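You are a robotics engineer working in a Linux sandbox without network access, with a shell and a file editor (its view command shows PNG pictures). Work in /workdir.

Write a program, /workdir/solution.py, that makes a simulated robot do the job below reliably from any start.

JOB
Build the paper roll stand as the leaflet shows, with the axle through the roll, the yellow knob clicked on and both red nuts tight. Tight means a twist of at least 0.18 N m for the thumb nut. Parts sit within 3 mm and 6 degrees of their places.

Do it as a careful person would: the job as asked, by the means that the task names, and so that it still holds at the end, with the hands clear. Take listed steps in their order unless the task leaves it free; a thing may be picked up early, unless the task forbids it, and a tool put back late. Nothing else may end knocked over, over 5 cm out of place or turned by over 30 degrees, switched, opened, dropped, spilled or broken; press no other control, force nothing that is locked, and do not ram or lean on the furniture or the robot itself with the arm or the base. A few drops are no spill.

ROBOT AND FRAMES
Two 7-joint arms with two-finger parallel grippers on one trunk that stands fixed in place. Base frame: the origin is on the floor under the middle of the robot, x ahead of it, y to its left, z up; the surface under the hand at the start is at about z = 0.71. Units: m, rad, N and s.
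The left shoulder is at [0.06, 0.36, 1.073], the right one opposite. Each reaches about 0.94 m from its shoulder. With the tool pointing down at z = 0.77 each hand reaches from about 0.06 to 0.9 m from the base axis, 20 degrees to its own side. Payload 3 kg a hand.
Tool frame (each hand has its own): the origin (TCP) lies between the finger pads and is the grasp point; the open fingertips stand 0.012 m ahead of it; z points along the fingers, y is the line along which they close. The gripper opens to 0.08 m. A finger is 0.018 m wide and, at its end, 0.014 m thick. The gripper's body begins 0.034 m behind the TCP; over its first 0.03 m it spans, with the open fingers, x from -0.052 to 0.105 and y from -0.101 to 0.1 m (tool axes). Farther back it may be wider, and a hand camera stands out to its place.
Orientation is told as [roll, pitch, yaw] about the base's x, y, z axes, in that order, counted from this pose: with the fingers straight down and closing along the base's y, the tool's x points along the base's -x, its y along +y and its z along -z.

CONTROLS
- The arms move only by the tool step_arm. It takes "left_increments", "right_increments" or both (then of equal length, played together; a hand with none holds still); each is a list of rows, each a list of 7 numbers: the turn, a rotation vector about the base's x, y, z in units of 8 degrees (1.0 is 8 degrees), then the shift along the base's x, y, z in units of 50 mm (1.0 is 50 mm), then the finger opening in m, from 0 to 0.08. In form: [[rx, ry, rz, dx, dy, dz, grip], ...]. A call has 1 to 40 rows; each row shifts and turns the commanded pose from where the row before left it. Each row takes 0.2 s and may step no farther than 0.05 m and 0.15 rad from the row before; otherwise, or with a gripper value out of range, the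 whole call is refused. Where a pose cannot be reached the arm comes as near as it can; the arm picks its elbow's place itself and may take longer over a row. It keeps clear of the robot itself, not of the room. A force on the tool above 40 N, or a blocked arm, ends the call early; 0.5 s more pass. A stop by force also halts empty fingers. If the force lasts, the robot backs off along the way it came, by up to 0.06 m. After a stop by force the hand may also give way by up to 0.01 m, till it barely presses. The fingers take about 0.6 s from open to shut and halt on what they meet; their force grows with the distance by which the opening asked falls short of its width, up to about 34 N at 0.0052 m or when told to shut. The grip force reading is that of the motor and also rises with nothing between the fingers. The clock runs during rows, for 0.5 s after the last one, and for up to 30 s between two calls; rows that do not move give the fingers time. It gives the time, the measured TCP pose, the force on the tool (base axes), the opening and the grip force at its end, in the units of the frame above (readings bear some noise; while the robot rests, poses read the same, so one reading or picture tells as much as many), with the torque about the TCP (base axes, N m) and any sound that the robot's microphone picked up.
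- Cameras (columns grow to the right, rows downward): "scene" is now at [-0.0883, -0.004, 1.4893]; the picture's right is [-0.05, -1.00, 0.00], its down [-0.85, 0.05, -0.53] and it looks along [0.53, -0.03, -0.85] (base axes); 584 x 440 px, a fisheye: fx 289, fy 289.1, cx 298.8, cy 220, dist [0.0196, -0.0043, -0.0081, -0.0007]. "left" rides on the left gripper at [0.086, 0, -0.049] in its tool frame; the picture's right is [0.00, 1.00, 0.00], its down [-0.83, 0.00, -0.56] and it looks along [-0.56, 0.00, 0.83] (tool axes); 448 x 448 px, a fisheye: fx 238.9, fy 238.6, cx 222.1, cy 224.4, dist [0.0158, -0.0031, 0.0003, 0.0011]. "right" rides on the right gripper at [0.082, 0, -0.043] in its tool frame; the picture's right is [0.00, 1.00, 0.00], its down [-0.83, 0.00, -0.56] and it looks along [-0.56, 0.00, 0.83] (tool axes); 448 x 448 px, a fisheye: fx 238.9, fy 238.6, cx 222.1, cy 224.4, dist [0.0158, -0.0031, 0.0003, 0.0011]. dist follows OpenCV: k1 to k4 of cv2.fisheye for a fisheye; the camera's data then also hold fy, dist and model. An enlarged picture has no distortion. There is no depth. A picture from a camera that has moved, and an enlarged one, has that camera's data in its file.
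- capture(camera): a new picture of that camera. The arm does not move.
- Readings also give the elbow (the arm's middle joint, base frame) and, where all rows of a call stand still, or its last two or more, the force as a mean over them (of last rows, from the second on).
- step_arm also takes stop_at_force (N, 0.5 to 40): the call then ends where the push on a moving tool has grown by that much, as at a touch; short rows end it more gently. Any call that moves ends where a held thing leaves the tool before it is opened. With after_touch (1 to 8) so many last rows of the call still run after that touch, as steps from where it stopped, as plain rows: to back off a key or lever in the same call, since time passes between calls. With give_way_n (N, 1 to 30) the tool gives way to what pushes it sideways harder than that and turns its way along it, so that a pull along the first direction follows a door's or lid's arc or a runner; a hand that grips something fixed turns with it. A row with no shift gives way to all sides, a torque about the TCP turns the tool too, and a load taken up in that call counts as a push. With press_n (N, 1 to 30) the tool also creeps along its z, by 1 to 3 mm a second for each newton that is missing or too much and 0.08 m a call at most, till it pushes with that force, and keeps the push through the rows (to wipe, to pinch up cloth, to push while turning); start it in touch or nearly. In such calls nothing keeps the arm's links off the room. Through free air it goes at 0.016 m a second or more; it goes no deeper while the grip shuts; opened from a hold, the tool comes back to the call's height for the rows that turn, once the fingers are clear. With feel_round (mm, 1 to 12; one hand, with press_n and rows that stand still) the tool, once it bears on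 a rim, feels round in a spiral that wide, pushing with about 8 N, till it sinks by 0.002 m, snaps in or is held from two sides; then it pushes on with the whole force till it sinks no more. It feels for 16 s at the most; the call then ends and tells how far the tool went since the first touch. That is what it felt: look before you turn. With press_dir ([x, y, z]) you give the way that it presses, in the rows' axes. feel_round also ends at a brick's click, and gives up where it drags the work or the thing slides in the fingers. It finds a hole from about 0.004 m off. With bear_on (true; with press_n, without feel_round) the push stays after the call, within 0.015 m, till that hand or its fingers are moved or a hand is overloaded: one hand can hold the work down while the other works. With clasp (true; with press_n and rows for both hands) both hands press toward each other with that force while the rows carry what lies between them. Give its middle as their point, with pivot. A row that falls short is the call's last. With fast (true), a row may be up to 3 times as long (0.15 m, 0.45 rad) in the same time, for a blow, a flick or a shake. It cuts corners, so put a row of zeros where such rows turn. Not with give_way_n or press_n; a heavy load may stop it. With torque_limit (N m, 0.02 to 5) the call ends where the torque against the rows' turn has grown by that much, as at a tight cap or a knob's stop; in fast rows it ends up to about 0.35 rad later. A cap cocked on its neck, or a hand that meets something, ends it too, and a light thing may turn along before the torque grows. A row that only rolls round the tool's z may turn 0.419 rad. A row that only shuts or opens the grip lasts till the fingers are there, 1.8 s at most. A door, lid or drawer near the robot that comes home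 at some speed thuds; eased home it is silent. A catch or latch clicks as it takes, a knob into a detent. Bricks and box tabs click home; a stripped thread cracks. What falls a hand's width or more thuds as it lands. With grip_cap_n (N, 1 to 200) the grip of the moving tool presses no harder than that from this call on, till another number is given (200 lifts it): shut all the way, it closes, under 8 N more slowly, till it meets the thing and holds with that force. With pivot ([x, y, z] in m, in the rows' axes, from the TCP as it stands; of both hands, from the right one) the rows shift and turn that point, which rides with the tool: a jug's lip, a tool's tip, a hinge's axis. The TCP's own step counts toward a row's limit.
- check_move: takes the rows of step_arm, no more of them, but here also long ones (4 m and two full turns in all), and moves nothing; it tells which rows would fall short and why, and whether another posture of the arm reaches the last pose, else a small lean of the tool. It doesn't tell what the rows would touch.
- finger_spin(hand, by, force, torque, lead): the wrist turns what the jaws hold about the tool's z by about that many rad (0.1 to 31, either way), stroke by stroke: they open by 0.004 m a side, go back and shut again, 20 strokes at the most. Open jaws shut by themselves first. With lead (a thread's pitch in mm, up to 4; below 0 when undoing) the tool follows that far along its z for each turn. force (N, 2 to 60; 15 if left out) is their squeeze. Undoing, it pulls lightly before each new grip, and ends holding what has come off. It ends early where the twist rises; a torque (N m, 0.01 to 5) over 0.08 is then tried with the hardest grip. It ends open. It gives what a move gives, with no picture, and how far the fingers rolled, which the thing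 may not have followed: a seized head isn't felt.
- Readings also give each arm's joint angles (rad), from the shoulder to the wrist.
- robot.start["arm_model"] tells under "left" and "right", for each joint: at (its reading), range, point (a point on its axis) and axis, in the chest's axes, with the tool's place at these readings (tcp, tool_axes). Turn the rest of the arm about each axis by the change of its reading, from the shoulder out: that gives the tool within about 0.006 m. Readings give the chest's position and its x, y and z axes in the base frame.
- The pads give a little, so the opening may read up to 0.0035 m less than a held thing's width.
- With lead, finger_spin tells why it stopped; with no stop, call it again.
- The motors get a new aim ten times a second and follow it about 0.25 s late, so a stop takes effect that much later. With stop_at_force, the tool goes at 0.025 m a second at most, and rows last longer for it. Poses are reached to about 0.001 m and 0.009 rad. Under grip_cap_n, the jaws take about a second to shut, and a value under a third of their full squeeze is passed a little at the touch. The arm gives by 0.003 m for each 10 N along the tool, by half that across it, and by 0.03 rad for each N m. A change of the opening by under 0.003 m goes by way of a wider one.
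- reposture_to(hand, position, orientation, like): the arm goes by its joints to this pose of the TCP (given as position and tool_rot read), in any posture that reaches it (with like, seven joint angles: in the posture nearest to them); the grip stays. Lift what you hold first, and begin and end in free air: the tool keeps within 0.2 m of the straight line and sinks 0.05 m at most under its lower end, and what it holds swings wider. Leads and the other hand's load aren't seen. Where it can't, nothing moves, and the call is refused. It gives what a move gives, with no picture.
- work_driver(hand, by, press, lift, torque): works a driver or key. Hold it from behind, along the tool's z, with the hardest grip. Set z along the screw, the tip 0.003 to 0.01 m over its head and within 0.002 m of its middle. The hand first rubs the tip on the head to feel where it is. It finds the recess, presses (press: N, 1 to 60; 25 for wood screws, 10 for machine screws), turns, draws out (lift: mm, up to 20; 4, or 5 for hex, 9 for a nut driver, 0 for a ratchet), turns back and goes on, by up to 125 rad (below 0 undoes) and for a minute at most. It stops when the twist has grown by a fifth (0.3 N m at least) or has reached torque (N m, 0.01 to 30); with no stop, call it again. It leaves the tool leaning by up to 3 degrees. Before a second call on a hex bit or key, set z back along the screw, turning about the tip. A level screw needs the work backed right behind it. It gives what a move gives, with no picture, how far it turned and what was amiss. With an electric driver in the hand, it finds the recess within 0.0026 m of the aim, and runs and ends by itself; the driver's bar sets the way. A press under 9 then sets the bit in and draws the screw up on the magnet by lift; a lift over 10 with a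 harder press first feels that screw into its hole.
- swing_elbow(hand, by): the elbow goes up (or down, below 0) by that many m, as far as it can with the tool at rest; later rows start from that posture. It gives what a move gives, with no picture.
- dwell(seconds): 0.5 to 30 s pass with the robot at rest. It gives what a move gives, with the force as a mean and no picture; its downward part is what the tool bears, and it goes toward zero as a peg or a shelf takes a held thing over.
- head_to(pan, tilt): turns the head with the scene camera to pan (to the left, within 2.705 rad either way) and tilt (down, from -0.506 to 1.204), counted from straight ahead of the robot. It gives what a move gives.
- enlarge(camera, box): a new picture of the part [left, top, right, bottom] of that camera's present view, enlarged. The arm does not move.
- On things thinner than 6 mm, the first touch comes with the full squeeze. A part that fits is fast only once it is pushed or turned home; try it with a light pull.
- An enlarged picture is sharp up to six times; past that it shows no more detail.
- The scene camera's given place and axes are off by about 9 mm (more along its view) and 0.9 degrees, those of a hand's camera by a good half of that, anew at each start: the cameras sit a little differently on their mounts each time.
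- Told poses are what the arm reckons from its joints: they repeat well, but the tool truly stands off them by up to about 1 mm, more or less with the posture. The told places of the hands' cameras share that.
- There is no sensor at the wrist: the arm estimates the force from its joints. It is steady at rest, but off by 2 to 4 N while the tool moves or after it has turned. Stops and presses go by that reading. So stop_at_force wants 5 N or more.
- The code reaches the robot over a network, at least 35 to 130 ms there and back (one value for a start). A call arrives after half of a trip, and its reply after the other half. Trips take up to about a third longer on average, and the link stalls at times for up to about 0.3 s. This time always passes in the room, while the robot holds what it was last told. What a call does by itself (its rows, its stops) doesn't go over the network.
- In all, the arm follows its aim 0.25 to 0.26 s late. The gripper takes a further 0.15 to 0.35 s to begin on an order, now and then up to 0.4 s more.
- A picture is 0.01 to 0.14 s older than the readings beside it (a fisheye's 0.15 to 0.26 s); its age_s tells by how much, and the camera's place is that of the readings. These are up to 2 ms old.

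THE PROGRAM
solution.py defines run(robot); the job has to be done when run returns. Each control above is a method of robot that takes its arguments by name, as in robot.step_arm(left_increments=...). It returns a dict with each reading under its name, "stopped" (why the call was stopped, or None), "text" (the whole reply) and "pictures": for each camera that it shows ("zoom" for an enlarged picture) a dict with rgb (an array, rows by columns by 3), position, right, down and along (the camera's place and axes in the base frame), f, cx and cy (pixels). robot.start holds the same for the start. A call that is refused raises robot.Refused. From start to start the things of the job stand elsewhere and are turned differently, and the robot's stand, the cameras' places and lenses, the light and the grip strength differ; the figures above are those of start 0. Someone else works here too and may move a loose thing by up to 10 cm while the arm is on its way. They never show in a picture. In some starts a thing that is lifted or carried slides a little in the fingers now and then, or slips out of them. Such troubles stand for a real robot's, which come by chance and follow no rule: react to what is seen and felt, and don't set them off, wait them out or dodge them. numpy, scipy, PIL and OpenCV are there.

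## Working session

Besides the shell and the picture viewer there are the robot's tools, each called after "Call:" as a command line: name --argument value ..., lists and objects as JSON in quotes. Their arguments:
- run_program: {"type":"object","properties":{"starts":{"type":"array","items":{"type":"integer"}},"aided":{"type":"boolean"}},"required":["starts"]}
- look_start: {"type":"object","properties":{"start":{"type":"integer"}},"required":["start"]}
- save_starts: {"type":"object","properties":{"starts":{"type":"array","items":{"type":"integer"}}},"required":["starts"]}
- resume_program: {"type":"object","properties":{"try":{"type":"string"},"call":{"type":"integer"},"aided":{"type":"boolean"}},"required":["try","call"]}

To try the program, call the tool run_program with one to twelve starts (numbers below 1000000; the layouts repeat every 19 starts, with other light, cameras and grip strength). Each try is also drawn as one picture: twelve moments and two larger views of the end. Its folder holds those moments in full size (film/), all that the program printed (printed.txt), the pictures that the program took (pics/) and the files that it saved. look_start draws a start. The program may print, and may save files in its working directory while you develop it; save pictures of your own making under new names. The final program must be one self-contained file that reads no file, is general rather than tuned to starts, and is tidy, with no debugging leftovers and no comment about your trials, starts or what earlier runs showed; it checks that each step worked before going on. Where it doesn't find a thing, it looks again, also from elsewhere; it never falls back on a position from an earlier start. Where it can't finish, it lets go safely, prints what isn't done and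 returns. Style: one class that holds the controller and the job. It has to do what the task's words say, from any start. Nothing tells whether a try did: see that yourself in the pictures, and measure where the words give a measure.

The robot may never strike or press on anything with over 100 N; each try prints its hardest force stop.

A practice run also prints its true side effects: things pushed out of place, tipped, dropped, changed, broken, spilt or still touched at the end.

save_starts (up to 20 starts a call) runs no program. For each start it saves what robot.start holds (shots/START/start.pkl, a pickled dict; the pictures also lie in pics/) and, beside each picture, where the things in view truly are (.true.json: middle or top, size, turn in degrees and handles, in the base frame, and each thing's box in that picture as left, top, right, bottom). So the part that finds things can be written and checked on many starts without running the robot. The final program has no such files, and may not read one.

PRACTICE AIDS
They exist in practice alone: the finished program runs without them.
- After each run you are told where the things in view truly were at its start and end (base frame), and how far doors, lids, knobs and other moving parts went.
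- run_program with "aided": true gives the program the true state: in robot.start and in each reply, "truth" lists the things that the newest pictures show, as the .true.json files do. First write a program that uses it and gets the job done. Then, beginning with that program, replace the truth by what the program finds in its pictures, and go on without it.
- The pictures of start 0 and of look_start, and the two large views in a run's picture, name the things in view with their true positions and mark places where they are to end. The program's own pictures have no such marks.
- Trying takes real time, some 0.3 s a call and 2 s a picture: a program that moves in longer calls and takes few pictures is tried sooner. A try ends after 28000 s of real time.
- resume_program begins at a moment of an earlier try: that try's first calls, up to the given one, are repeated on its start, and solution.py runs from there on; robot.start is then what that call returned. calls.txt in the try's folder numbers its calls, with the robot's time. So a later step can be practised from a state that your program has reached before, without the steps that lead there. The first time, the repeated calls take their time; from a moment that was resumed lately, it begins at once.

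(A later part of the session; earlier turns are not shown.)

```bash
cd /workdir && ls && wc -l src/*.py && cat src/10_head.py
```

```text
build.py
dev.py
fs.py
k1.py
kin.py
lib0.py
m1.py
m2.py
m3.py
meas.py
o1.py
o10.py
o2.py
o3.py
o4.py
o5.py
o6.py
o7.py
o8.py
o9.py
off.py
pics
ps.py
runs
sheet.py
shots
solution.py
src
start0
t.py
t_survey.py
tmp
  312 src/10_head.py
  409 src/20_body.py
  137 src/30_find.py
  357 src/40_job.py
 1215 total
"""Builds the paper roll stand with two arms, following the leaflet's seven steps.

Every part is known by its shape. The hand cameras are calibrated on the board, parts are located by
fitting their edges to pictures, and a held part is measured against its seat before it is put in.
Poses are 4 x 4 matrices in metres; shapes are given in millimetres and angles in degrees.
"""
from functools import cache
from itertools import product
from types import SimpleNamespace

import cv2
import numpy as np
from scipy.ndimage import gaussian_filter1d, maximum_filter
from scipy.spatial.transform import Rotation

MM = 0.001
TABLE = 0.71
HANDS = ("left", "right")
OTHER = {"left": "right", "right": "left"}
SIDE = {"left": 1, "right": -1}
OPEN = 0.08
WRIST = 150  # how far a hand turns to either side of its middle
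GIVE = 0.0003  # how far the arm yields along the fingers for each newton
SEEN = 0.62  # the share of a part's edges that a picture has to bear out


# ---------------------------------------------------------------- geometry

def at(x=0.0, y=0.0, z=0.0):
    pose = np.eye(4)
    pose[:3, 3] = x, y, z
    return pose


def turn(axis, degrees):
    pose = np.eye(4)
    pose[:3, :3] = Rotation.from_euler(axis, degrees, degrees=True).as_matrix()
    return pose


def down(yaw=0.0, lean=0.0):
    """Fingers down, camera toward -x, then leaned (above 0 the camera rises) and turned."""
    return turn("z", yaw) @ turn("y", lean) @ np.diag([-1.0, 1.0, -1.0, 1.0])


def inv(pose):
    return np.linalg.inv(pose)


def carry(pose, points):
    return np.asarray(points, float) @ pose[:3, :3].T + pose[:3, 3]


def unit(vectors):
    return vectors / np.maximum(np.linalg.norm(vectors, axis=-1, keepdims=True), 1e-12)


def nudge(twist):
    """The pose made of a shift and a rotation vector."""
    pose = at(*twist[:3])
    pose[:3, :3] = Rotation.from_rotvec(twist[3:]).as_matrix()
    return pose


def rotvec(pose):
    return Rotation.from_matrix(pose[:3, :3]).as_rotvec()


def apart(a, b):
    """Distance and angle between two poses."""
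    return np.linalg.norm(a[:3, 3] - b[:3, 3]), np.degrees(np.linalg.norm(rotvec(inv(a) @ b)))


def wrap(degrees):
    return (degrees + 180.0) % 360.0 - 180.0


def yaw_of(pose):
    return np.degrees(np.arctan2(pose[1, 0], pose[0, 0]))


def level(pose):
    """The same place and heading with the z axis upright."""
    return at(*pose[:3, 3]) @ turn("z", yaw_of(pose))


def raised(pose, height):
    return at(z=height - pose[2, 3]) @ pose


def doubt(x, y, z, roll, pitch, yaw):
    """Standard deviations of a pose along and about its own axes, from mm and degrees."""
    return np.r_[np.array([x, y, z]) * MM, np.radians([roll, pitch, yaw])]


# ---------------------------------------------------------------- shapes

def box(x0, x1, y0, y1, z0, z1, hole=False):
    low, high = np.array([x0, y0, z0]) * MM, np.array([x1, y1, z1]) * MM
    return SimpleNamespace(middle=(low + high) / 2, half=np.abs(high - low) / 2, axis=None, hole=hole)


def rod(axis, start, end, radius, offset=(0, 0, 0), hole=False):
    middle, half = np.array(offset, float), np.full(3, float(radius))
    middle[axis], half[axis] = (start + end) / 2, (end - start) / 2
    return SimpleNamespace(middle=middle * MM, half=half * MM, axis=axis, hole=hole, radius=radius * MM)


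def tray(length, width):
    x, y = length / 2, width / 2
    return [box(-x, x, -y, y, 0, 11), box(5 - x, x - 5, 5 - y, y - 5, 4, 11, hole=True)]


def hand_solids(opening):
    """The gripper, its camera and the wrist in the tool frame."""
    y = opening / MM / 2
    solids = [box(-20, 20, -102, 102, -108, -34), box(-52, -32, -17, 17, -80, -45),
              box(75, 107, -15, 15, -72, -34), rod(2, -260, -108, 46)]
    for s in (-1, 1):
        solids += [box(-9, 9, s * y, s * (y + 14), -6, 12), box(-10, 10, s * (y + 8), s * (y + 20), -18, -6),
                   box(-10.5, 10.5, s * (y + 12), s * (y + 26), -34, -18)]
    return solids


def shape(colour, rest, period, solids):
    """rest: usual height of the shape's origin over the table; period: the turn that maps it on itself."""
    return SimpleNamespace(colour=colour, rest=rest * MM, period=period, solids=solids)


# Long parts lie along their x axis and are gripped along y. Origins: the middle of the board's top, a side
# piece's shoulder, the inner face of the axle's head, the roll's middle, and the underside of all others.
SLOT_X, SLOT_Y, STUD_X, STUD_Y = 115, 35, 125, -52
SHAPES = {
    "board": shape("wood", 20, 360, [box(-150, 150, -75, 75, -20, 0)] + [
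        solid for s in (-1, 1) for solid in (
            box(s * SLOT_X - 6.5, s * SLOT_X + 6.5, SLOT_Y - 20.5, SLOT_Y + 20.5, -16, 0, hole=True),
            rod(2, 0, 22, 3, (s * STUD_X, STUD_Y, 0)))]),
    "fork": shape("teal", 10, 360, [box(-14.8, 0, -20, 20, -5.9, 5.9), box(0, 81.8, -27, 27, -5.9, 5.9),
                                    box(81.8, 93.7, -20, 20, -5.9, 5.9), box(39, 94, -6.5, 6.5, -6, 6, hole=True)]),
    "axle": shape("wood", 19, 360, [rod(0, -20, -17, 11), rod(0, -17, 0, 14), rod(0, 0, 260, 6)]),
    "roll": shape("white", 32, 180, [rod(0, -105, 105, 28), rod(0, -105, 105, 11, hole=True)]),
    "knob": shape("yellow", 0, 0, [rod(2, 0, 18, 14), rod(2, 18, 21, 11)]),
    "ledge": shape("white", 11, 180, [box(-135, 135, -29, 29, 0, 10)] + [
        solid for s in (-1, 1) for solid in (
            box(s * SLOT_X - 7, s * SLOT_X + 7, -21, 21, 0, 10, hole=True), box(-98, 98, s * 23, s * 29, 10, 16))]),
    "bar": shape("teal", 11, 180, [box(-140, 140, -11, 11, 0, 10)] + [
        rod(2, 0, 10, 3.8, (s * STUD_X, 0, 0), hole=True) for s in (-1, 1)]),
    "nut": shape("red", 0, 0, [rod(2, 0, 4, 7.5), rod(2, 4, 16, 13.7), rod(2, 0, 16, 3.25, hole=True)]),
    "large tray": shape("black", 0, 180, tray(330, 310)),
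    "small tray": shape("black", 0, 180, tray(210, 220)),
}
AXLE, AXLE_Z, AXLE_X = 0.261, 0.045, 0.124  # the shaft's length and height, and the places of head and knob
LEDGE_Z, PRONG_Z, STUD_Z = 0.082, 0.094, 0.022  # heights over the board
SMALL = ("knob", "nut1", "nut2")
STROKES = {"right": (55, -17), "left": (17, -55)}  # the hand's turns at its stud that keep it off the stand
BOARD, LYING, LOOSE = doubt(3, 3, 0.3, 0.1, 0.1, 1), doubt(3, 3, 2, 1, 1, 2), doubt(3, 3, 3, 3, 3, 3)
HELD, UPRIGHT = doubt(2, 2, 2, 2, 2, 2), doubt(3, 3, 0.6, 0.1, 0.1, 0.1)
ENDS = [[-SLOT_X * MM, 0, 0], [SLOT_X * MM, 0, 0]]
YAWS = sorted(range(-180, 180, 15), key=abs)
FORK_GRASPS = [at(0.077) @ turn("y", -90) @ turn("z", yaw) for yaw in (180, 0)]


def shape_of(name):
    return SHAPES[name.rstrip("12")]


def centre_of(name):
    ends = np.array([solid.middle + s * solid.half for solid in shape_of(name).solids for s in (-1, 1)])
    return (ends.min(0) + ends.max(0)) / 2


def span(solid, origin, rays):
    """Where rays enter and leave a box or rod; entry lies beyond exit for a miss."""
    start = origin - solid.middle
    safe = np.where(np.abs(rays) < 1e-9, 1e-9, rays)
    a, b = (-solid.half - start) / safe, (solid.half - start) / safe
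    enter, leave = np.minimum(a, b).max(1), np.maximum(a, b).min(1)
    if solid.axis is not None:
        flat = np.arange(3) != solid.axis
        s, d = start[flat], safe[:, flat]
        square = (d * d).sum(1)
        middle = -(d @ s) / square
        reach = middle ** 2 - (s @ s - solid.radius ** 2) / square
        half = np.sqrt(np.maximum(reach, 0))
        enter = np.maximum(enter, np.where(reach > 0, middle - half, np.inf))
        leave = np.minimum(leave, middle + half)
    return enter, leave


def cast(solids, origin, targets):
    """How far the rays from origin toward the targets go before they meet the solids."""
    rays = unit(targets - origin)
    enter, leave = np.array([span(solid, origin, rays) for solid in solids]).transpose(1, 0, 2)
    hole = np.array([solid.hole for solid in solids])
    first = np.where(hole[:, None], leave, enter)
    within = (first[:, None] + 1e-6 > enter) & (first[:, None] + 1e-6 < leave)
    return np.where(within[:, ~hole].any(1) & ~within[:, hole].any(1) & (first > 0), first, 9.0).min(0)


def distance(solids, points):
    """Signed distance of points from the solids."""
    result = np.full(len(points), np.inf)
    for solid in sorted(solids, key=lambda s: s.hole):
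        offset = points - solid.middle
        over = np.abs(offset) - solid.half
        if solid.axis is not None:
            radial = np.linalg.norm(np.delete(offset, solid.axis, 1), axis=1) - solid.radius
            over = np.c_[over[:, solid.axis], radial]
        gap = np.linalg.norm(np.maximum(over, 0), axis=1) + np.minimum(over.max(1), 0)
        result = np.maximum(result, -gap) if solid.hole else np.minimum(result, gap)
    return result


def outline(solids, eye=(1, 1, 1), step=0.006):
    """Points on the solids' edges and the steps between them, with the flanks of rods as seen from eye."""
    points, directions = [], []

    def line(middle, axis, half):
        count = int(np.clip(2 * half / step, 3, 250))
        steps = np.linspace(-1, 1, count) * max(half - 0.0015, half * 0.4)
        points.append(middle + np.outer(steps, np.eye(3)[axis]))
        directions.append(np.tile(np.eye(3)[axis] * 2 * half / count, (count, 1)))

    for solid in solids:
        if solid.axis is None:
            for axis in range(3):
                for signs in ((-1, -1), (-1, 1), (1, -1), (1, 1)):
                    line(solid.middle + np.insert(signs, axis, 0) * solid.half, axis, solid.half[axis])
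            continue
        along, u, v = np.roll(np.eye(3), -solid.axis, 0)
        angles = np.linspace(0, 2 * np.pi, int(np.clip(2 * np.pi * solid.radius / step, 16, 120)), endpoint=False)
        ring = np.outer(np.cos(angles), u) + np.outer(np.sin(angles), v)
        for s in (-1, 1):
            points.append(solid.middle + s * solid.half * along + solid.radius * ring)
            directions.append(np.cross(along, ring) * solid.radius * angles[1])
        eu, ev = (eye - solid.middle) @ u, (eye - solid.middle) @ v
        if not solid.hole and np.hypot(eu, ev) > solid.radius and solid.half[solid.axis] > 0.002:
            for angle in np.arctan2(ev, eu) + np.array([-1, 1]) * np.arccos(solid.radius / np.hypot(eu, ev)):
                flank = solid.middle + solid.radius * (np.cos(angle) * u + np.sin(angle) * v)
                line(flank, solid.axis, solid.half[solid.axis])
    return np.vstack(points), np.vstack(directions)


@cache
def points_of(name):
    return outline(shape_of(name).solids)[0]


def visible_edges(solids, eye, points, directions):
    """Those edge points that show from eye: place, direction, sideways direction and whether on the
    silhouette, where the sideways direction points away from the part."""
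    reach = np.linalg.norm(points - eye, axis=1)
    across = np.cross(directions, points - eye)
    facing = np.linalg.norm(across, axis=1) / reach / np.linalg.norm(directions, axis=1)
    across = unit(across)
    step = 0.0003
    middle, plus, minus = (cast(solids, eye, points + s * step * across) for s in (0, 1, -1))
    silhouette = (plus > 8) != (minus > 8)
    crease = (plus < 8) & (minus < 8) & (np.abs(plus + minus - 2 * reach) > step)
    keep = (silhouette | crease) & (middle > reach - 0.0005) & (facing > 0.05)
    keep &= np.minimum(plus, minus) < reach + 0.004
    across[minus > 8] *= -1
    return points[keep], directions[keep], across[keep], silhouette[keep]


# ---------------------------------------------------------------- pictures

def project(lens, camera, points):
    """Pixels of base-frame points; points far off the axis land outside the picture."""
    local = carry(inv(camera), points)
    if "dist" in lens:
        radius = np.maximum(np.hypot(local[:, 0], local[:, 1]), 1e-9)
        angle = np.arctan2(radius, local[:, 2])
        scale = angle * np.polyval([*lens["dist"][::-1], 1.0], np.minimum(angle, 1.2) ** 2) / radius
    else:
        scale = 1 / np.maximum(local[:, 2], 1e-4)
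    return local[:, :2] * scale[:, None] * [lens["f"], lens.get("fy", lens["f"])] + [lens["cx"], lens["cy"]]


def in_picture(lens, camera, points):
    pixels = project(lens, camera, points)
    lit = "dist" not in lens or np.linalg.norm(pixels - [lens["cx"], lens["cy"]], axis=1) < 245
    return ((pixels > 4) & (pixels < 443)).all(1) & lit


def sample(image, pixels):
    pixels = pixels.astype(np.float32)
    return cv2.remap(image, pixels[..., 0], pixels[..., 1], cv2.INTER_LINEAR, borderMode=cv2.BORDER_REPLICATE)


def ramp(value, low, high):
    return np.clip((value - low) / (high - low), 0, 1)


def likeness(rgb, colour):
    """How much each pixel looks like a part's colour, from 0 to 1."""
    hue, saturation, value = cv2.split(cv2.cvtColor(rgb.astype(np.float32) / 255, cv2.COLOR_RGB2HSV))
    if colour == "white":
        return ramp(saturation, 0.42, 0.28) * ramp(value, 0.2, 0.4)
    if colour == "black":
        return ramp(value, 0.42, 0.22)
    middle, width, pale = {"wood": (32, 14, 0.24), "teal": (186, 22, 0.36),
                           "red": (2, 13, 0.5), "yellow": (50, 9, 0.6)}[colour]
    return (ramp(np.abs(wrap(hue - middle)), width + 7, width) * ramp(saturation, pale - 0.09, pale + 0.09)
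            * ramp(saturation * value, 0.03, 0.07))


def contrast_image(rgb):
    """Brightness and colour channels in which a step counts alike in light and in shade."""
    light = np.log(cv2.GaussianBlur(rgb.astype(np.float32), (0, 0), 0.7) + 40)
    return light @ np.array([[0.33, 1.0, -0.5], [0.33, 0.0, 1.0], [0.33, -1.0, -0.5]], np.float32)
```

```bash
cd /workdir && cat src/20_body.py
```

```text
class StandBuilder:
    """The controller and the job."""

    def __init__(self, robot):
        self.robot = robot
        self.reading = robot.start
        self.lens = {hand: robot.start["pictures"][hand] for hand in HANDS}
        self.aim = {hand: self.tool(hand) for hand in HANDS}
        self.mount = {hand: inv(self.tool(hand)) @ self.told_camera(self.lens[hand]) for hand in HANDS}
        self.correction = {hand: np.eye(4) for hand in HANDS}
        self.grip = {hand: OPEN for hand in HANDS}
        self.held = {hand: None for hand in HANDS}
        self.in_hand = {}
        self.where = {}
        self.mounted = {}
        self.doubted = set()

    # ------------------------------------------------------------ moving

    def tool(self, hand):
        angles = np.degrees(self.reading[hand + "_tool_rot"])
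        return at(*self.reading[hand + "_position"]) @ turn("xyz", angles) @ down()

    def opening(self, hand):
        return self.reading[hand + "_opening"]

    def note(self, reply):
        self.reading = reply
        for hand, name in self.held.items():
            if name:
                self.where[name] = self.tool(hand) @ self.in_hand[hand]
                self.where.update({rider: self.where[name] @ seat for rider, seat in self.riders(name).items()})
        return reply

    def riders(self, name):
        return {rider: seat for rider, (carrier, seat) in self.mounted.items() if carrier == name}

    def carried(self):
        return [part for name in self.held.values() if name for part in (name, *self.riders(name))]

    @staticmethod
    def heading(hand, pose):
        """Splits a tool pose into a turn about the vertical, unwound as the wrist allows, and a lean."""
        _, _, z, w = Rotation.from_matrix((pose @ down())[:3, :3]).as_quat()
        bearing = np.degrees(np.arctan2(pose[1, 3] - 0.36 * SIDE[hand], pose[0, 3] - 0.06))
        middle = bearing - 45 * SIDE[hand]
        yaw = middle + wrap(np.degrees(2 * np.arctan2(z, w)) - middle)
        return yaw, rotvec(pose @ down() @ turn("z", -yaw)), abs(yaw - middle)

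    def legs(self, hand, start, goal, step, count=None):
        """Poses on a straight way from start to goal, at most step apart."""
        (yaw0, lean0, _), (yaw1, lean1, _) = self.heading(hand, start), self.heading(hand, goal)
        if abs(wrap(yaw1 - yaw0)) < 25:
            yaw1 = yaw0 + wrap(yaw1 - yaw0)
        angle = np.radians(abs(yaw1 - yaw0)) + np.linalg.norm(lean1 - lean0)
        count = count or int(max(apart(start, goal)[0], angle * 0.3) / step) + 1
        return [nudge(np.r_[start[:3, 3] + t * (goal[:3, 3] - start[:3, 3]), lean0 + t * (lean1 - lean0)])
                @ down(yaw0 + t * (yaw1 - yaw0)) for t in np.arange(1, count + 1) / count]

    def route(self, hand, goals, step):
        poses = [self.aim[hand]]
        for goal in goals:
            poses += self.legs(hand, poses[-1], goal, step)
        return poses[1:]

    def rows(self, hand, poses):
        rows, before = [], self.aim[hand]
        for pose in poses:
            rows.append([*(np.degrees(rotvec(pose @ inv(before))) / 8).tolist(),
                         *((pose[:3, 3] - before[:3, 3]) / 0.05).tolist(), float(self.grip[hand])])
            before = pose
        return rows

    def play(self, routes, **options):
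        """Runs the hands along their poses together; tells whether nothing stopped them."""
        length = max(map(len, routes.values()))
        for first in range(0, length, 40):
            part = {hand: (poses + poses[-1:] * length)[first:min(first + 40, length)]
                    for hand, poses in routes.items()}
            rows = {hand + "_increments": self.rows(hand, poses) for hand, poses in part.items()}
            stopped = self.note(self.robot.step_arm(**rows, **options))["stopped"]
            for hand, poses in part.items():
                self.aim[hand] = self.tool(hand) if stopped else poses[-1]
            if stopped:
                return False
        return True

    def move(self, hand, *goals, speed=0.2, settle=2):
        """A move through free air; it has to arrive."""
        poses = self.route(hand, goals, speed * 0.2)
        arrived = self.play({hand: poses + poses[-1:] * settle})
        off, angle = apart(self.tool(hand), goals[-1])
        if arrived and settle and 1 < max(off / 0.001, angle) < 15:
            self.aim[hand] = self.tool(hand)
            arrived = self.play({hand: self.route(hand, goals[-1:], 0.02) + [goals[-1]] * 2})
            off, angle = apart(self.tool(hand), goals[-1])
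        if not arrived or off > 0.004 or angle > 2.5:
            self.aim[hand] = self.tool(hand)
            raise RuntimeError(f"the {hand} hand did not arrive ({self.reading['stopped'] or 'it fell short'})")

    def reaches(self, hand, *goals):
        """Whether the hand can follow a way through these poses."""
        step = 0.04
        while len(poses := self.route(hand, goals, step)) > 40:
            step *= 1.3
        return "fall short" not in self.robot.check_move(**{hand + "_increments": self.rows(hand, poses)})["text"]

    def set_grip(self, hand, opening):
        self.grip[hand] = opening
        self.play({hand: [self.aim[hand]] * 3})

    def hull(self, hand, pose):
        """Points on a hand and on what it holds, with the tool at that pose."""
        points = outline(hand_solids(self.opening(hand)), step=0.008)[0]
        if name := self.held[hand]:
            load = [carry(seat, points_of(part)) for part, seat in {name: at(), **self.riders(name)}.items()]
            points = np.vstack([points, carry(self.in_hand[hand], np.vstack(load))])
        return carry(pose, points)

    def clearance(self, hand, pose, ignore=()):
        """How near a hand and what it holds would come to the parts that lie around."""
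        points, solids = self.hull(hand, pose), hand_solids(self.opening(hand))
        other = OTHER[hand]
        gaps = [points[:, 2].min() - TABLE + 0.01,
                distance(hand_solids(self.opening(other)), carry(inv(self.tool(other)), points)).min() - 0.01]
        for name, place in self.where.items():
            if name not in (*ignore, *self.carried()) and apart(place, pose)[0] < 0.5:
                gaps += [distance(shape_of(name).solids, carry(inv(place), points)).min(),
                         distance(solids, carry(inv(pose), self.corners(name))).min()]
        return min(gaps)

    def way_over(self, hand, goal):
        """Up, across above everything on the table, and down to the goal."""
        start = self.aim[hand]
        if apart(start, goal)[0] < 0.02 and apart(start, goal)[1] < 10:
            return [goal]
        top = max([self.corners(name)[:, 2].max() for name in self.where if name not in self.carried()]
                  + [TABLE + 0.06])
        hang = max(pose[2, 3] - self.hull(hand, pose)[:, 2].min() for pose in self.legs(hand, start, goal, 0, 4))
        return [raised(pose, max(top + hang + 0.025, pose[2, 3])) for pose in (start, goal)] + [goal]

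    def go(self, hand, goal):
        self.move(hand, *self.way_over(hand, goal))

    def park(self, hand):
        home = at(0.42, 0.36 * SIDE[hand], TABLE + 0.35) @ down(0, 15)
        if apart(self.aim[hand], home)[0] > 0.005:
            self.go(hand, home)

    def choose(self, hand, poses, ignore=(), room=0.004):
        """The index of the first pose that the hand can take up clear of things, else of the clearest one."""
        poses = {i: pose for i, pose in enumerate(poses) if self.heading(hand, pose)[2] < WRIST}
        gaps = {i: min(self.clearance(hand, pose, ignore), room) for i, pose in poses.items()}
        for i in sorted(gaps, key=lambda i: -gaps[i])[:8]:
            if gaps[i] > -0.002 and self.reaches(hand, *self.way_over(hand, poses[i])):
                return i
        raise RuntimeError(f"the {hand} hand has no way to get there")

    def creep(self, hand, goal, speed=0.02, force=9):
        """A slow move that ends at a touch; tells whether it got there untouched."""
        return self.play({hand: self.route(hand, [goal], speed * 0.2) + [goal]}, stop_at_force=force)

    def press(self, hand, force, seconds=2.0, way=(), **options):
        """Pushes along the fingers, on a way and then at rest, and eases off where the tool has got to."""
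        way = [self.aim[hand], *way]
        self.play({hand: way + way[-1:] * int(seconds * 5)}, press_n=force, **options)
        self.aim[hand] = self.tool(hand) @ at(z=self.push(hand) * GIVE)

    def push(self, hand):
        """The force with which the tool presses along its fingers."""
        return -np.dot(self.reading[hand + "_contact_force"], self.tool(hand)[:3, 2])

    # ------------------------------------------------------------ seeing

    @staticmethod
    def told_camera(picture):
        pose = at(*picture["position"])
        pose[:3, :3] = Rotation.from_matrix(np.c_[picture["right"], picture["down"], picture["along"]]).as_matrix()
        return pose

    def camera(self, view):
        return view.told @ self.correction[view.hand]

    def facing(self, hand, point, reach, yaw, tilt):
        """The tool pose whose camera looks at point from reach away, tilt off the vertical."""
        pose = down(yaw, 34 - tilt)
        camera = pose @ self.mount[hand] @ self.correction[hand]
        return at(*(point - reach * camera[:3, 2] - camera[:3, 3])) @ pose

    def look(self, hand, points=None, margin=0.012):
        """A picture by a hand's camera, enlarged around the points if they are close enough together."""
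        picture = None
        if points is not None:
            lens, camera = self.lens[hand], self.tool(hand) @ self.mount[hand] @ self.correction[hand]
            pixels = np.clip(project(lens, camera, points), 0, 447)
            pad = margin * lens["f"] / np.linalg.norm(points - camera[:3, 3], axis=1).min()
            half = max(np.ptp(pixels, axis=0).max() / 2 + pad, 38)
            if half < 150:
                middle = np.clip((pixels.min(0) + pixels.max(0)) / 2, half, 447 - half)
                frame = [int(v) for v in (*(middle - half), *(middle + half))]
                picture = self.robot.enlarge(camera=hand, box=frame)["pictures"]["zoom"]
        if picture is None:
            picture = self.robot.capture(camera=hand)["pictures"][hand]
        rgb = np.asarray(picture["rgb"])
        return SimpleNamespace(
            hand=hand, lens=picture, told=self.told_camera(picture), rgb=rgb,
            contrast=contrast_image(rgb), hands=[(hand_solids(self.opening(h)), self.tool(h), h) for h in HANDS])

    def corners(self, name):
        return carry(self.where[name], points_of(name))

    @staticmethod
    def unhidden(view, camera, points, name, poses):
        """Which points of a part are hidden neither by a hand nor by another part."""
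        clear = np.ones(len(points), bool)
        eye = camera[:3, 3]
        screens = [(solids[:2] + solids[3:] if hand == view.hand else solids, pose, 0.0012)
                   for solids, pose, hand in view.hands]
        screens += [(shape_of(other).solids, pose, 0.0004) for other, pose in poses.items()
                    if other != name and "tray" not in other]
        reach = np.linalg.norm(points - eye, axis=1)
        for solids, pose, margin in screens:
            grown = [SimpleNamespace(**{**vars(s), "half": s.half + (-margin if s.hole else margin)}) for s in solids]
            if not any(s.hole for s in solids):
                solids = grown
            clear &= cast(solids, carry(inv(pose), eye), carry(inv(pose), points)) > reach - margin
        return clear

    def edge_evidence(self, view, camera, name, poses, search):
        """For each edge point of a part: the picture's edges across it, and how it shifts with the poses."""
        form, pose = shape_of(name), poses[name]
        eye = carry(inv(pose), camera[:3, 3])
        framed = in_picture(view.lens, camera, carry(pose, points_of(name)))
        if framed.sum() < 4:
            return None
        spacing = 5 * np.median(np.linalg.norm(points_of(name)[framed] - eye, axis=1)) / view.lens["f"]
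        local, along = outline(form.solids, eye, min(spacing, 0.005))
        inside = in_picture(view.lens, camera, carry(pose, local))
        local, along, across, silhouette = visible_edges(form.solids, eye, local[inside], along[inside])
        keep = self.unhidden(view, camera, carry(pose, local), name, poses)
        if keep.sum() < 4:
            return None
        local, along, across, silhouette = local[keep], along[keep], across[keep], silhouette[keep]
        points = carry(pose, local)
        pixels = project(view.lens, camera, points)
        slope = np.stack([project(view.lens, camera, points + 1e-5 * axis) - pixels for axis in np.eye(3)], 2) / 1e-5
        tangent = np.einsum("nij,nj->ni", slope, along @ pose[:3, :3].T)
        length, tangent = np.minimum(np.linalg.norm(tangent, axis=1) / 4, 1), unit(tangent)
        normal = tangent[:, ::-1] * [1, -1]
        pull = np.einsum("ni,nij->nj", normal, slope)
        outward = np.sign(np.einsum("nj,nj->n", pull, across @ pose[:3, :3].T))[:, None]
        normal, pull = normal * outward, pull * outward
        scale = np.linalg.norm(pull, axis=1)

        reach = int(np.clip(search * np.median(scale), 5, 70)) + 3
        offsets = np.arange(-reach, reach + 0.25, 0.5)
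        lines = pixels[:, None] + offsets[:, None] * normal[:, None]
        profile = sum(sample(view.contrast, lines + k * tangent[:, None]) for k in (-1.5, 0, 1.5)) / 3
        step = np.linalg.norm(gaussian_filter1d(profile, 1.4, axis=1, order=1), axis=2) * 2
        before, after = np.roll(step, 1, 1), np.roll(step, -1, 1)
        peak = (step > before) & (step >= after) & (np.abs(offsets) < reach - 2)
        peak &= ((lines > 1) & (lines < 446)).all(2)
        places = offsets + 0.25 * (after - before) / np.maximum(2 * step - before - after, 1e-9)
        strength = peak * step ** 2 / (step ** 2 + 0.025 ** 2)
        strength *= step / np.maximum(maximum_filter(step, (1, 9)), 1e-9)
        like = likeness(sample(view.rgb, lines), form.colour)
        inner, outer = np.roll(like, 4, 1), np.roll(like, -4, 1)
        beyond = 1 - 0.6 * outer * (form.colour not in ("white", "black"))
        strength *= np.where(silhouette[:, None], (0.15 + 0.85 * inner) * beyond, 0.6 * np.maximum(inner, outer))

        by_part, by_camera = pull @ pose[:3, :3], pull @ camera[:3, :3]
        return SimpleNamespace(
            view=view, name=name, seen=keep.mean() * framed.mean(), pixels=pixels, scale=scale, silhouette=silhouette,
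            length=length, offsets=offsets, places=np.where(peak, places, 0), strength=strength,
            part=np.c_[by_part, np.cross(local, by_part)],
            camera=-np.c_[by_camera, np.cross(carry(inv(camera), points), by_camera)])

    @staticmethod
    def best_guess(evidence, spread, blur):
        """The most promising of many poses drawn around the expected one."""
        draws = np.random.default_rng(0).normal(size=(2500, 6)) * np.linspace(0, 1.3, 2500)[:, None] ** 0.5
        score = -0.0012 * (draws ** 2).sum(1) * (1 + sum(e.length.sum() for e in evidence))
        for e in evidence:
            width = max(blur * np.median(e.scale), 1.0) * 2
            table = gaussian_filter1d(e.strength, width, axis=1, mode="constant") * width * 2.5
            index = np.rint(((draws * spread) @ e.part.T - e.offsets[0]) * 2).astype(int)
            score += np.minimum(table, 1)[np.arange(len(table)), np.clip(index, 0, len(e.offsets) - 1)] @ e.length
        return draws[score.argmax()] * spread

    def fit(self, views, spreads, search=0.008, calibrate=False):
        """Adjusts the poses of parts, within their spreads, until their edges lie on those of the pictures.

        The first view sets the frame, the others may be off a little; calibrate adjusts the cameras' mounts too.
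        Returns for each part the share of its edge points that the pictures bear out."""
        poses = dict(self.where)
        spreads = dict(spreads)
        names = list(spreads)
        for view in views:
            spreads[id(view)] = doubt(1, 1, 1, 0.2, 0.2, 0.2) * (0.4 if calibrate else 0.01 if view is views[0] else 1)
            if calibrate:
                spreads[view.hand] = doubt(5, 5, 15, 0.8, 0.8, 0.8)
        slot = {key: slice(6 * i, 6 * i + 6) for i, key in enumerate(spreads)}
        prior = np.concatenate(list(spreads.values()))
        total = np.zeros(len(prior))
        for stage, blurs in enumerate((np.geomspace(search / 2.5, search / 6, 6),
                                       np.geomspace(search / 5, 0.0005, 7), np.geomspace(0.0006, 0.0002, 5))):
            evidence = []
            self.follow(poses, names)
            for view in views:
                camera = self.camera(view) @ nudge(total[slot[id(view)]] + (calibrate and total[slot[view.hand]]))
                found = (self.edge_evidence(view, camera, name, poses, search / (1, 2, 5)[stage]) for name in names)
                evidence += [e for e in found if e]
            if not evidence:
                return dict.fromkeys(names, 0.0)
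            change = np.zeros(len(prior))
            if stage == 0 and not calibrate:
                blurs = blurs[3:]
                for name in names:
                    change[slot[name]] = self.best_guess([e for e in evidence if e.name == name],
                                                         spreads[name], search / 6)
            for blur in blurs:
                matrix, vector = np.diag(prior ** -2.0), -total * prior ** -2.0
                for e in evidence:
                    slopes = np.zeros((len(e.scale), len(prior)))
                    slopes[:, slot[e.name]], slopes[:, slot[id(e.view)]] = e.part, e.camera
                    if calibrate:
                        slopes[:, slot[e.view.hand]] = e.camera
                    width = np.maximum(blur * e.scale, 0.9)
                    votes = e.strength * np.exp(-0.5 * ((e.places - (slopes @ change)[:, None]) / width[:, None]) ** 2)
                    e.trust = votes.sum(1) / (votes.sum(1) + 0.08)
                    target = (votes * e.places).sum(1) / (votes.sum(1) + 1e-12)
                    weight = e.trust * e.length / (0.6 * width) ** 2 * min(1.0, 80 / e.length.sum())
                    matrix += slopes.T @ (slopes * weight[:, None])
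                    vector += slopes.T @ (weight * target)
                change = np.linalg.solve(matrix, vector)
            total += change
            poses.update({name: self.where[name] @ nudge(total[slot[name]]) for name in names})
        self.where.update(self.follow(poses, names))
        for hand in {view.hand for view in views if calibrate}:
            self.correction[hand] = self.correction[hand] @ nudge(total[slot[hand]])
        self.evidence = evidence
        for hand, name in self.held.items():
            if name in names:
                self.in_hand[hand] = inv(self.tool(hand)) @ self.where[name]
        return {name: self.agreement([e for e in evidence if e.name == name]) for name in names}

    def follow(self, poses, loose=()):
        """Puts each part that sits in or on another where that one is."""
        for name, (carrier, seat) in self.mounted.items():
            if name not in (*loose, *self.held.values()) and carrier in poses:
                poses[name] = poses[carrier] @ seat
        return poses

    @staticmethod
    def agreement(evidence):
        """The share of edges that are borne out; it counts less if those that face one way are not."""
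        def share(weigh, benefit=0.0):
            weights = [e.length * weigh(e) for e in evidence]
            borne = sum(e.trust @ w for e, w in zip(evidence, weights))
            return (borne + benefit) / (sum(w.sum() for w in weights) + benefit + 0.5)

        weakest = min(share(lambda e: (e.part[:, axis] / e.scale) ** 2, 2.0) for axis in (0, 1))
        return min((share(lambda e: 1) + share(lambda e: e.silhouette)) / 2, weakest + 0.15)

    def candidates(self, view, name, middle, reach, count=3):
        """Likely poses of a part lying within reach of middle, from a top view made of the picture."""
        form, cell = shape_of(name), 0.003
        above = np.array([0.0003, 0.0002, 3.0])
        points, along, across, silhouette = visible_edges(form.solids, above, *outline(form.solids, above, cell))
        length = np.linalg.norm(along[:, :2], axis=1)
        edge, rim = length / length.sum(), length * silhouette / (length * silhouette).sum()
        top, centre = np.median(points[:, 2]), centre_of(name) * [1, 1, 0]
        points = points - centre
        extent = np.linalg.norm(points[:, :2], axis=1).max() + 0.012
        ticks = np.arange(-(reach + extent), reach + extent, cell)
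        x, y = np.meshgrid(middle[0] + ticks, middle[1] + ticks)
        ground = np.stack([x, y, np.full_like(x, TABLE + form.rest + top)], 2)
        camera = self.camera(view)
        pixels = project(view.lens, camera, ground.reshape(-1, 3)).reshape(*x.shape, 2)
        seen = ((pixels > 2) & (pixels < 445)).all(2).astype(np.float32)
        soft = max(0.35 * cell * view.lens["f"] / (camera[2, 3] - TABLE), 0.3)
        contrast = sample(cv2.GaussianBlur(view.contrast, (0, 0), soft), pixels)
        gx, gy = (cv2.Sobel(contrast, cv2.CV_32F, *order, scale=0.125) for order in ((1, 0), (0, 1)))
        power = (gx ** 2 + gy ** 2).sum(2) + 0.03 ** 2
        layers = [cv2.GaussianBlur(layer * seen, (0, 0), 0.8) for layer in (
            (gx ** 2 - gy ** 2).sum(2) / power, 2 * (gx * gy).sum(2) / power,
            likeness(sample(view.rgb, pixels), form.colour))]

        half = int(extent / cell)
        best, best_yaw = np.full(x.shape, -9.0, np.float32), np.zeros(x.shape)
        for yaw in np.arange(0, form.period or 1, 2 if extent > 0.11 else 5):
            spot, normal = carry(turn("z", yaw), points)[:, :2], carry(turn("z", yaw), across)[:, :2]
            kernels = np.zeros((3, 2 * half + 1, 2 * half + 1), np.float32)
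            marks = [(0, 0, (normal[:, 0] ** 2 - normal[:, 1] ** 2) * edge),
                     (1, 0, 2 * normal[:, 0] * normal[:, 1] * edge), (2, -0.004, rim), (2, 0.006, -0.6 * rim)]
            for layer, shift, weights in marks:
                column, row = (np.rint((spot + shift * normal) / cell).astype(int) + half).T
                np.add.at(kernels[layer], (row, column), weights)
            score = sum(cv2.filter2D(layer, -1, kernel, borderType=cv2.BORDER_CONSTANT)
                        for layer, kernel in zip(layers, kernels))
            best_yaw[score > best] = yaw
            best = np.maximum(best, score)
        best[np.hypot(x - middle[0], y - middle[1]) > reach] = -9
        peaks = np.argwhere((best == maximum_filter(best, 7)) & (best > 0.35))
        peaks = sorted(map(tuple, peaks), key=lambda p: -best[p])[:count]
        return [at(x[p], y[p], TABLE + form.rest) @ turn("z", best_yaw[p] + flip) @ at(*-centre)
                for p in peaks for flip in (0, 180)[:1 + (form.period == 360)]]
```

```bash
cd /workdir && cat src/30_find.py
```

```text
    # ------------------------------------------------------------ finding

    def ground(self, name, pose):
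        """The height at which a loose part would rest at this place."""
        if name.rstrip("12") not in ("nut", "knob"):
            return TABLE + shape_of(name).rest
        for support, floor in (("board", 0.02), ("small tray", 0.004), ("large tray", 0.004)):
            if support in self.where:
                offset = carry(inv(self.where[support]), pose[:3, 3])
                if (np.abs(offset[:2]) < shape_of(support).solids[0].half[:2] - 0.008).all():
                    return TABLE + floor
        return TABLE

    def spot(self, view, name, middle, reach):
        """Looks for a loose part in a picture; tells whether it is there."""
        self.where.pop(name, None)
        others = [(shape_of(other).solids, inv(pose)) for other, pose in self.where.items()
                  if "tray" not in other and other not in self.riders(name)]
        found = []
        for rank, pose in enumerate(self.candidates(view, name, middle, reach)):
            self.where[name] = raised(pose, self.ground(name, pose))
            spread = doubt(6, 6, 0.5, 0.2, 0.2, 2) if name == "board" or "tray" in name else doubt(6, 6, 3, 1, 2, 2)
            share = self.fit([view], {name: spread}, 0.010)[name] + 0.12 * ("tray" in name)
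            pose = self.where.pop(name)
            centre = carry(pose, [centre_of(name)])
            free = "tray" in name or all(distance(solids, carry(back, centre))[0] > 0.007 for solids, back in others)
            if free and share > SEEN and self.evidence[0].seen > 0.4:
                found.append((share - 0.01 * rank, pose))
        if found:
            self.where[name] = max(found, key=lambda item: item[0])[1]
            self.follow(self.where)
        return bool(found)

    def search(self, *names):
        """Looks over the table, from one place after another, until these parts are found."""
        missing = list(names)
        first = [hand for hand in HANDS if not self.held[hand]]
        if not any(name.rstrip("12") in ("fork", "nut", "knob") for name in names):
            first.reverse()
        for x, y, yaw in ((0.42, 0.36, 0), (0.58, 0.33, 0), (0.48, 0.08, -20), (0.4, 0.5, -60), (0.62, 0.1, -90)):
            for hand in reversed(first):
                self.go(hand, at(x, y * SIDE[hand], TABLE + 0.35) @ down(yaw * SIDE[hand], 15))
                view = self.look(hand)
                missing = [name for name in missing if not self.spot(view, name, view.told[:2, 3] + [0.1, 0], 0.45)]
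                self.park(hand)
                if not missing:
                    return
        raise RuntimeError(f"the {missing[0]} is not to be seen")

    def calibrate(self):
        """Finds how the cameras truly sit on the hands, from three views of the board by each."""
        views = []
        for hand in HANDS:
            for reach, yaw, tilt in ((0.34, 0, 16), (0.27, -85, 38), (0.27, 35, 34)):
                poses = [self.facing(hand, self.where["board"][:3, 3], reach, yaw * SIDE[hand], tilt + more)
                         for more in (0, 10, 20)]
                self.go(hand, poses[self.choose(hand, poses)])
                views.append(self.look(hand, self.corners("board"), 0.025))
            self.park(hand)
        self.where["board"] = raised(level(self.where["board"]), TABLE + 0.02)
        if self.fit(views, {"board": doubt(8, 8, 0.03, 0.05, 0.05, 3)}, 0.02, calibrate=True)["board"] < SEEN:
            raise RuntimeError("the board does not show alike in all pictures")

    def measure(self, cameras, spreads, search=0.006):
        """Measures parts anew; each has to be about where it is expected. cameras: each hand's points of interest."""
        if "board" in spreads:
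            self.where["board"] = raised(level(self.where["board"]), TABLE + 0.02)
        before = dict(self.where), dict(self.in_hand)
        views = [self.look(hand, points) for hand, points in cameras.items()]
        for scale in (1, 2.5):
            shares = self.fit(views, {name: spread * scale for name, spread in spreads.items()}, search * scale)
            if min(shares.values()) > SEEN - 0.1 / scale:
                return
            self.where, self.in_hand = dict(before[0]), dict(before[1])
        self.doubted.add(min(shares, key=shares.get))
        raise RuntimeError(f"the {min(shares, key=shares.get)} is not where it was")

    def watch(self, hand, point, yaws, reach=0.28, tilt=50):
        """Brings a free hand's camera to look at a point, with the first of these headings that it can take."""
        poses = [self.facing(hand, point, reach + more, yaw, tilt) for more in (0, 0.06) for yaw in yaws]
        self.go(hand, poses[self.choose(hand, poses, room=0.03)])

    def around(self, name, x=0.0, y=0.0, z=0.0, size=0.03):
        """Points that span a ball around a place on a part."""
        return carry(self.where[name], np.vstack([np.eye(3), -np.eye(3)]) * size + [x, y, z])

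    # ------------------------------------------------------------ handling

    def close_on(self, hand, name, width):
        self.set_grip(hand, 0.0)
        if not -0.006 < self.opening(hand) - width < 0.003:
            self.set_grip(hand, min(width + 0.02, OPEN))
            self.doubted.add(name)
            raise RuntimeError(f"the fingers did not close on the {name} as they should")
        self.held[hand], self.in_hand[hand] = name, inv(self.tool(hand)) @ self.where[name]

    def let_go(self, hand, extra=0.016):
        self.held[hand] = None
        self.set_grip(hand, min(self.opening(hand) + extra, OPEN))

    def take(self, hand, name, grasp, width, spread=LYING):
        """Grips a part at a grasp given in its frame; a part that looks alike all round is taken as is handy."""
        self.set_grip(hand, min(width + 0.018, OPEN))
        period = 360 if self.riders(name) else shape_of(name).period or 15
        poses = [self.where[name] @ turn("z", yaw) for yaw in range(0, 360, period)]
        if not shape_of(name).period:
            poses.sort(key=lambda pose: abs(self.heading(hand, pose @ grasp)[0]))
        self.where[name] = poses[self.choose(hand, [pose @ grasp for pose in poses], [name])]
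        self.go(hand, self.where[name] @ grasp @ at(z=-0.07))
        self.measure({hand: self.corners(name)}, {name: spread})
        self.move(hand, self.where[name] @ grasp @ at(z=-0.028), speed=0.1)
        self.measure({hand: self.corners(name)}, {name: spread / 2})
        self.move(hand, self.where[name] @ grasp @ at(z=-0.024), settle=0)
        if not self.creep(hand, self.where[name] @ grasp):
            self.doubted.add(name)
            raise RuntimeError(f"the {hand} hand met something on its way to the {name}")
        self.close_on(hand, name, width)

    def bring(self, hand, target):
        """The tool pose that puts the held part at target."""
        return target @ inv(self.where[self.held[hand]]) @ self.aim[hand]

    def line_up(self, hand, target, spreads, cameras, marks, precision=0.0005):
        """Measures the held part against its seat and moves it until its marks are where target() has them."""
        name = self.held[hand]
        for attempt in range(5):
            if attempt < 3:
                self.measure(cameras, {part: spread / (1 + 2 * attempt) for part, spread in spreads.items()})
            miss = carry(target(), marks) - carry(self.where[name], marks)
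            print('   miss', miss * 1000)
            if np.linalg.norm(miss, axis=1).max() < precision * (1 + attempt / 2):
                return
            goal = target() if apart(self.where[name], target())[1] > 0.6 or len(marks) > 1 else (
                at(*miss[0]) @ self.where[name])
            self.move(hand, self.bring(hand, goal), speed=0.05, settle=3)
        raise RuntimeError(f"the {name} cannot be lined up")
```

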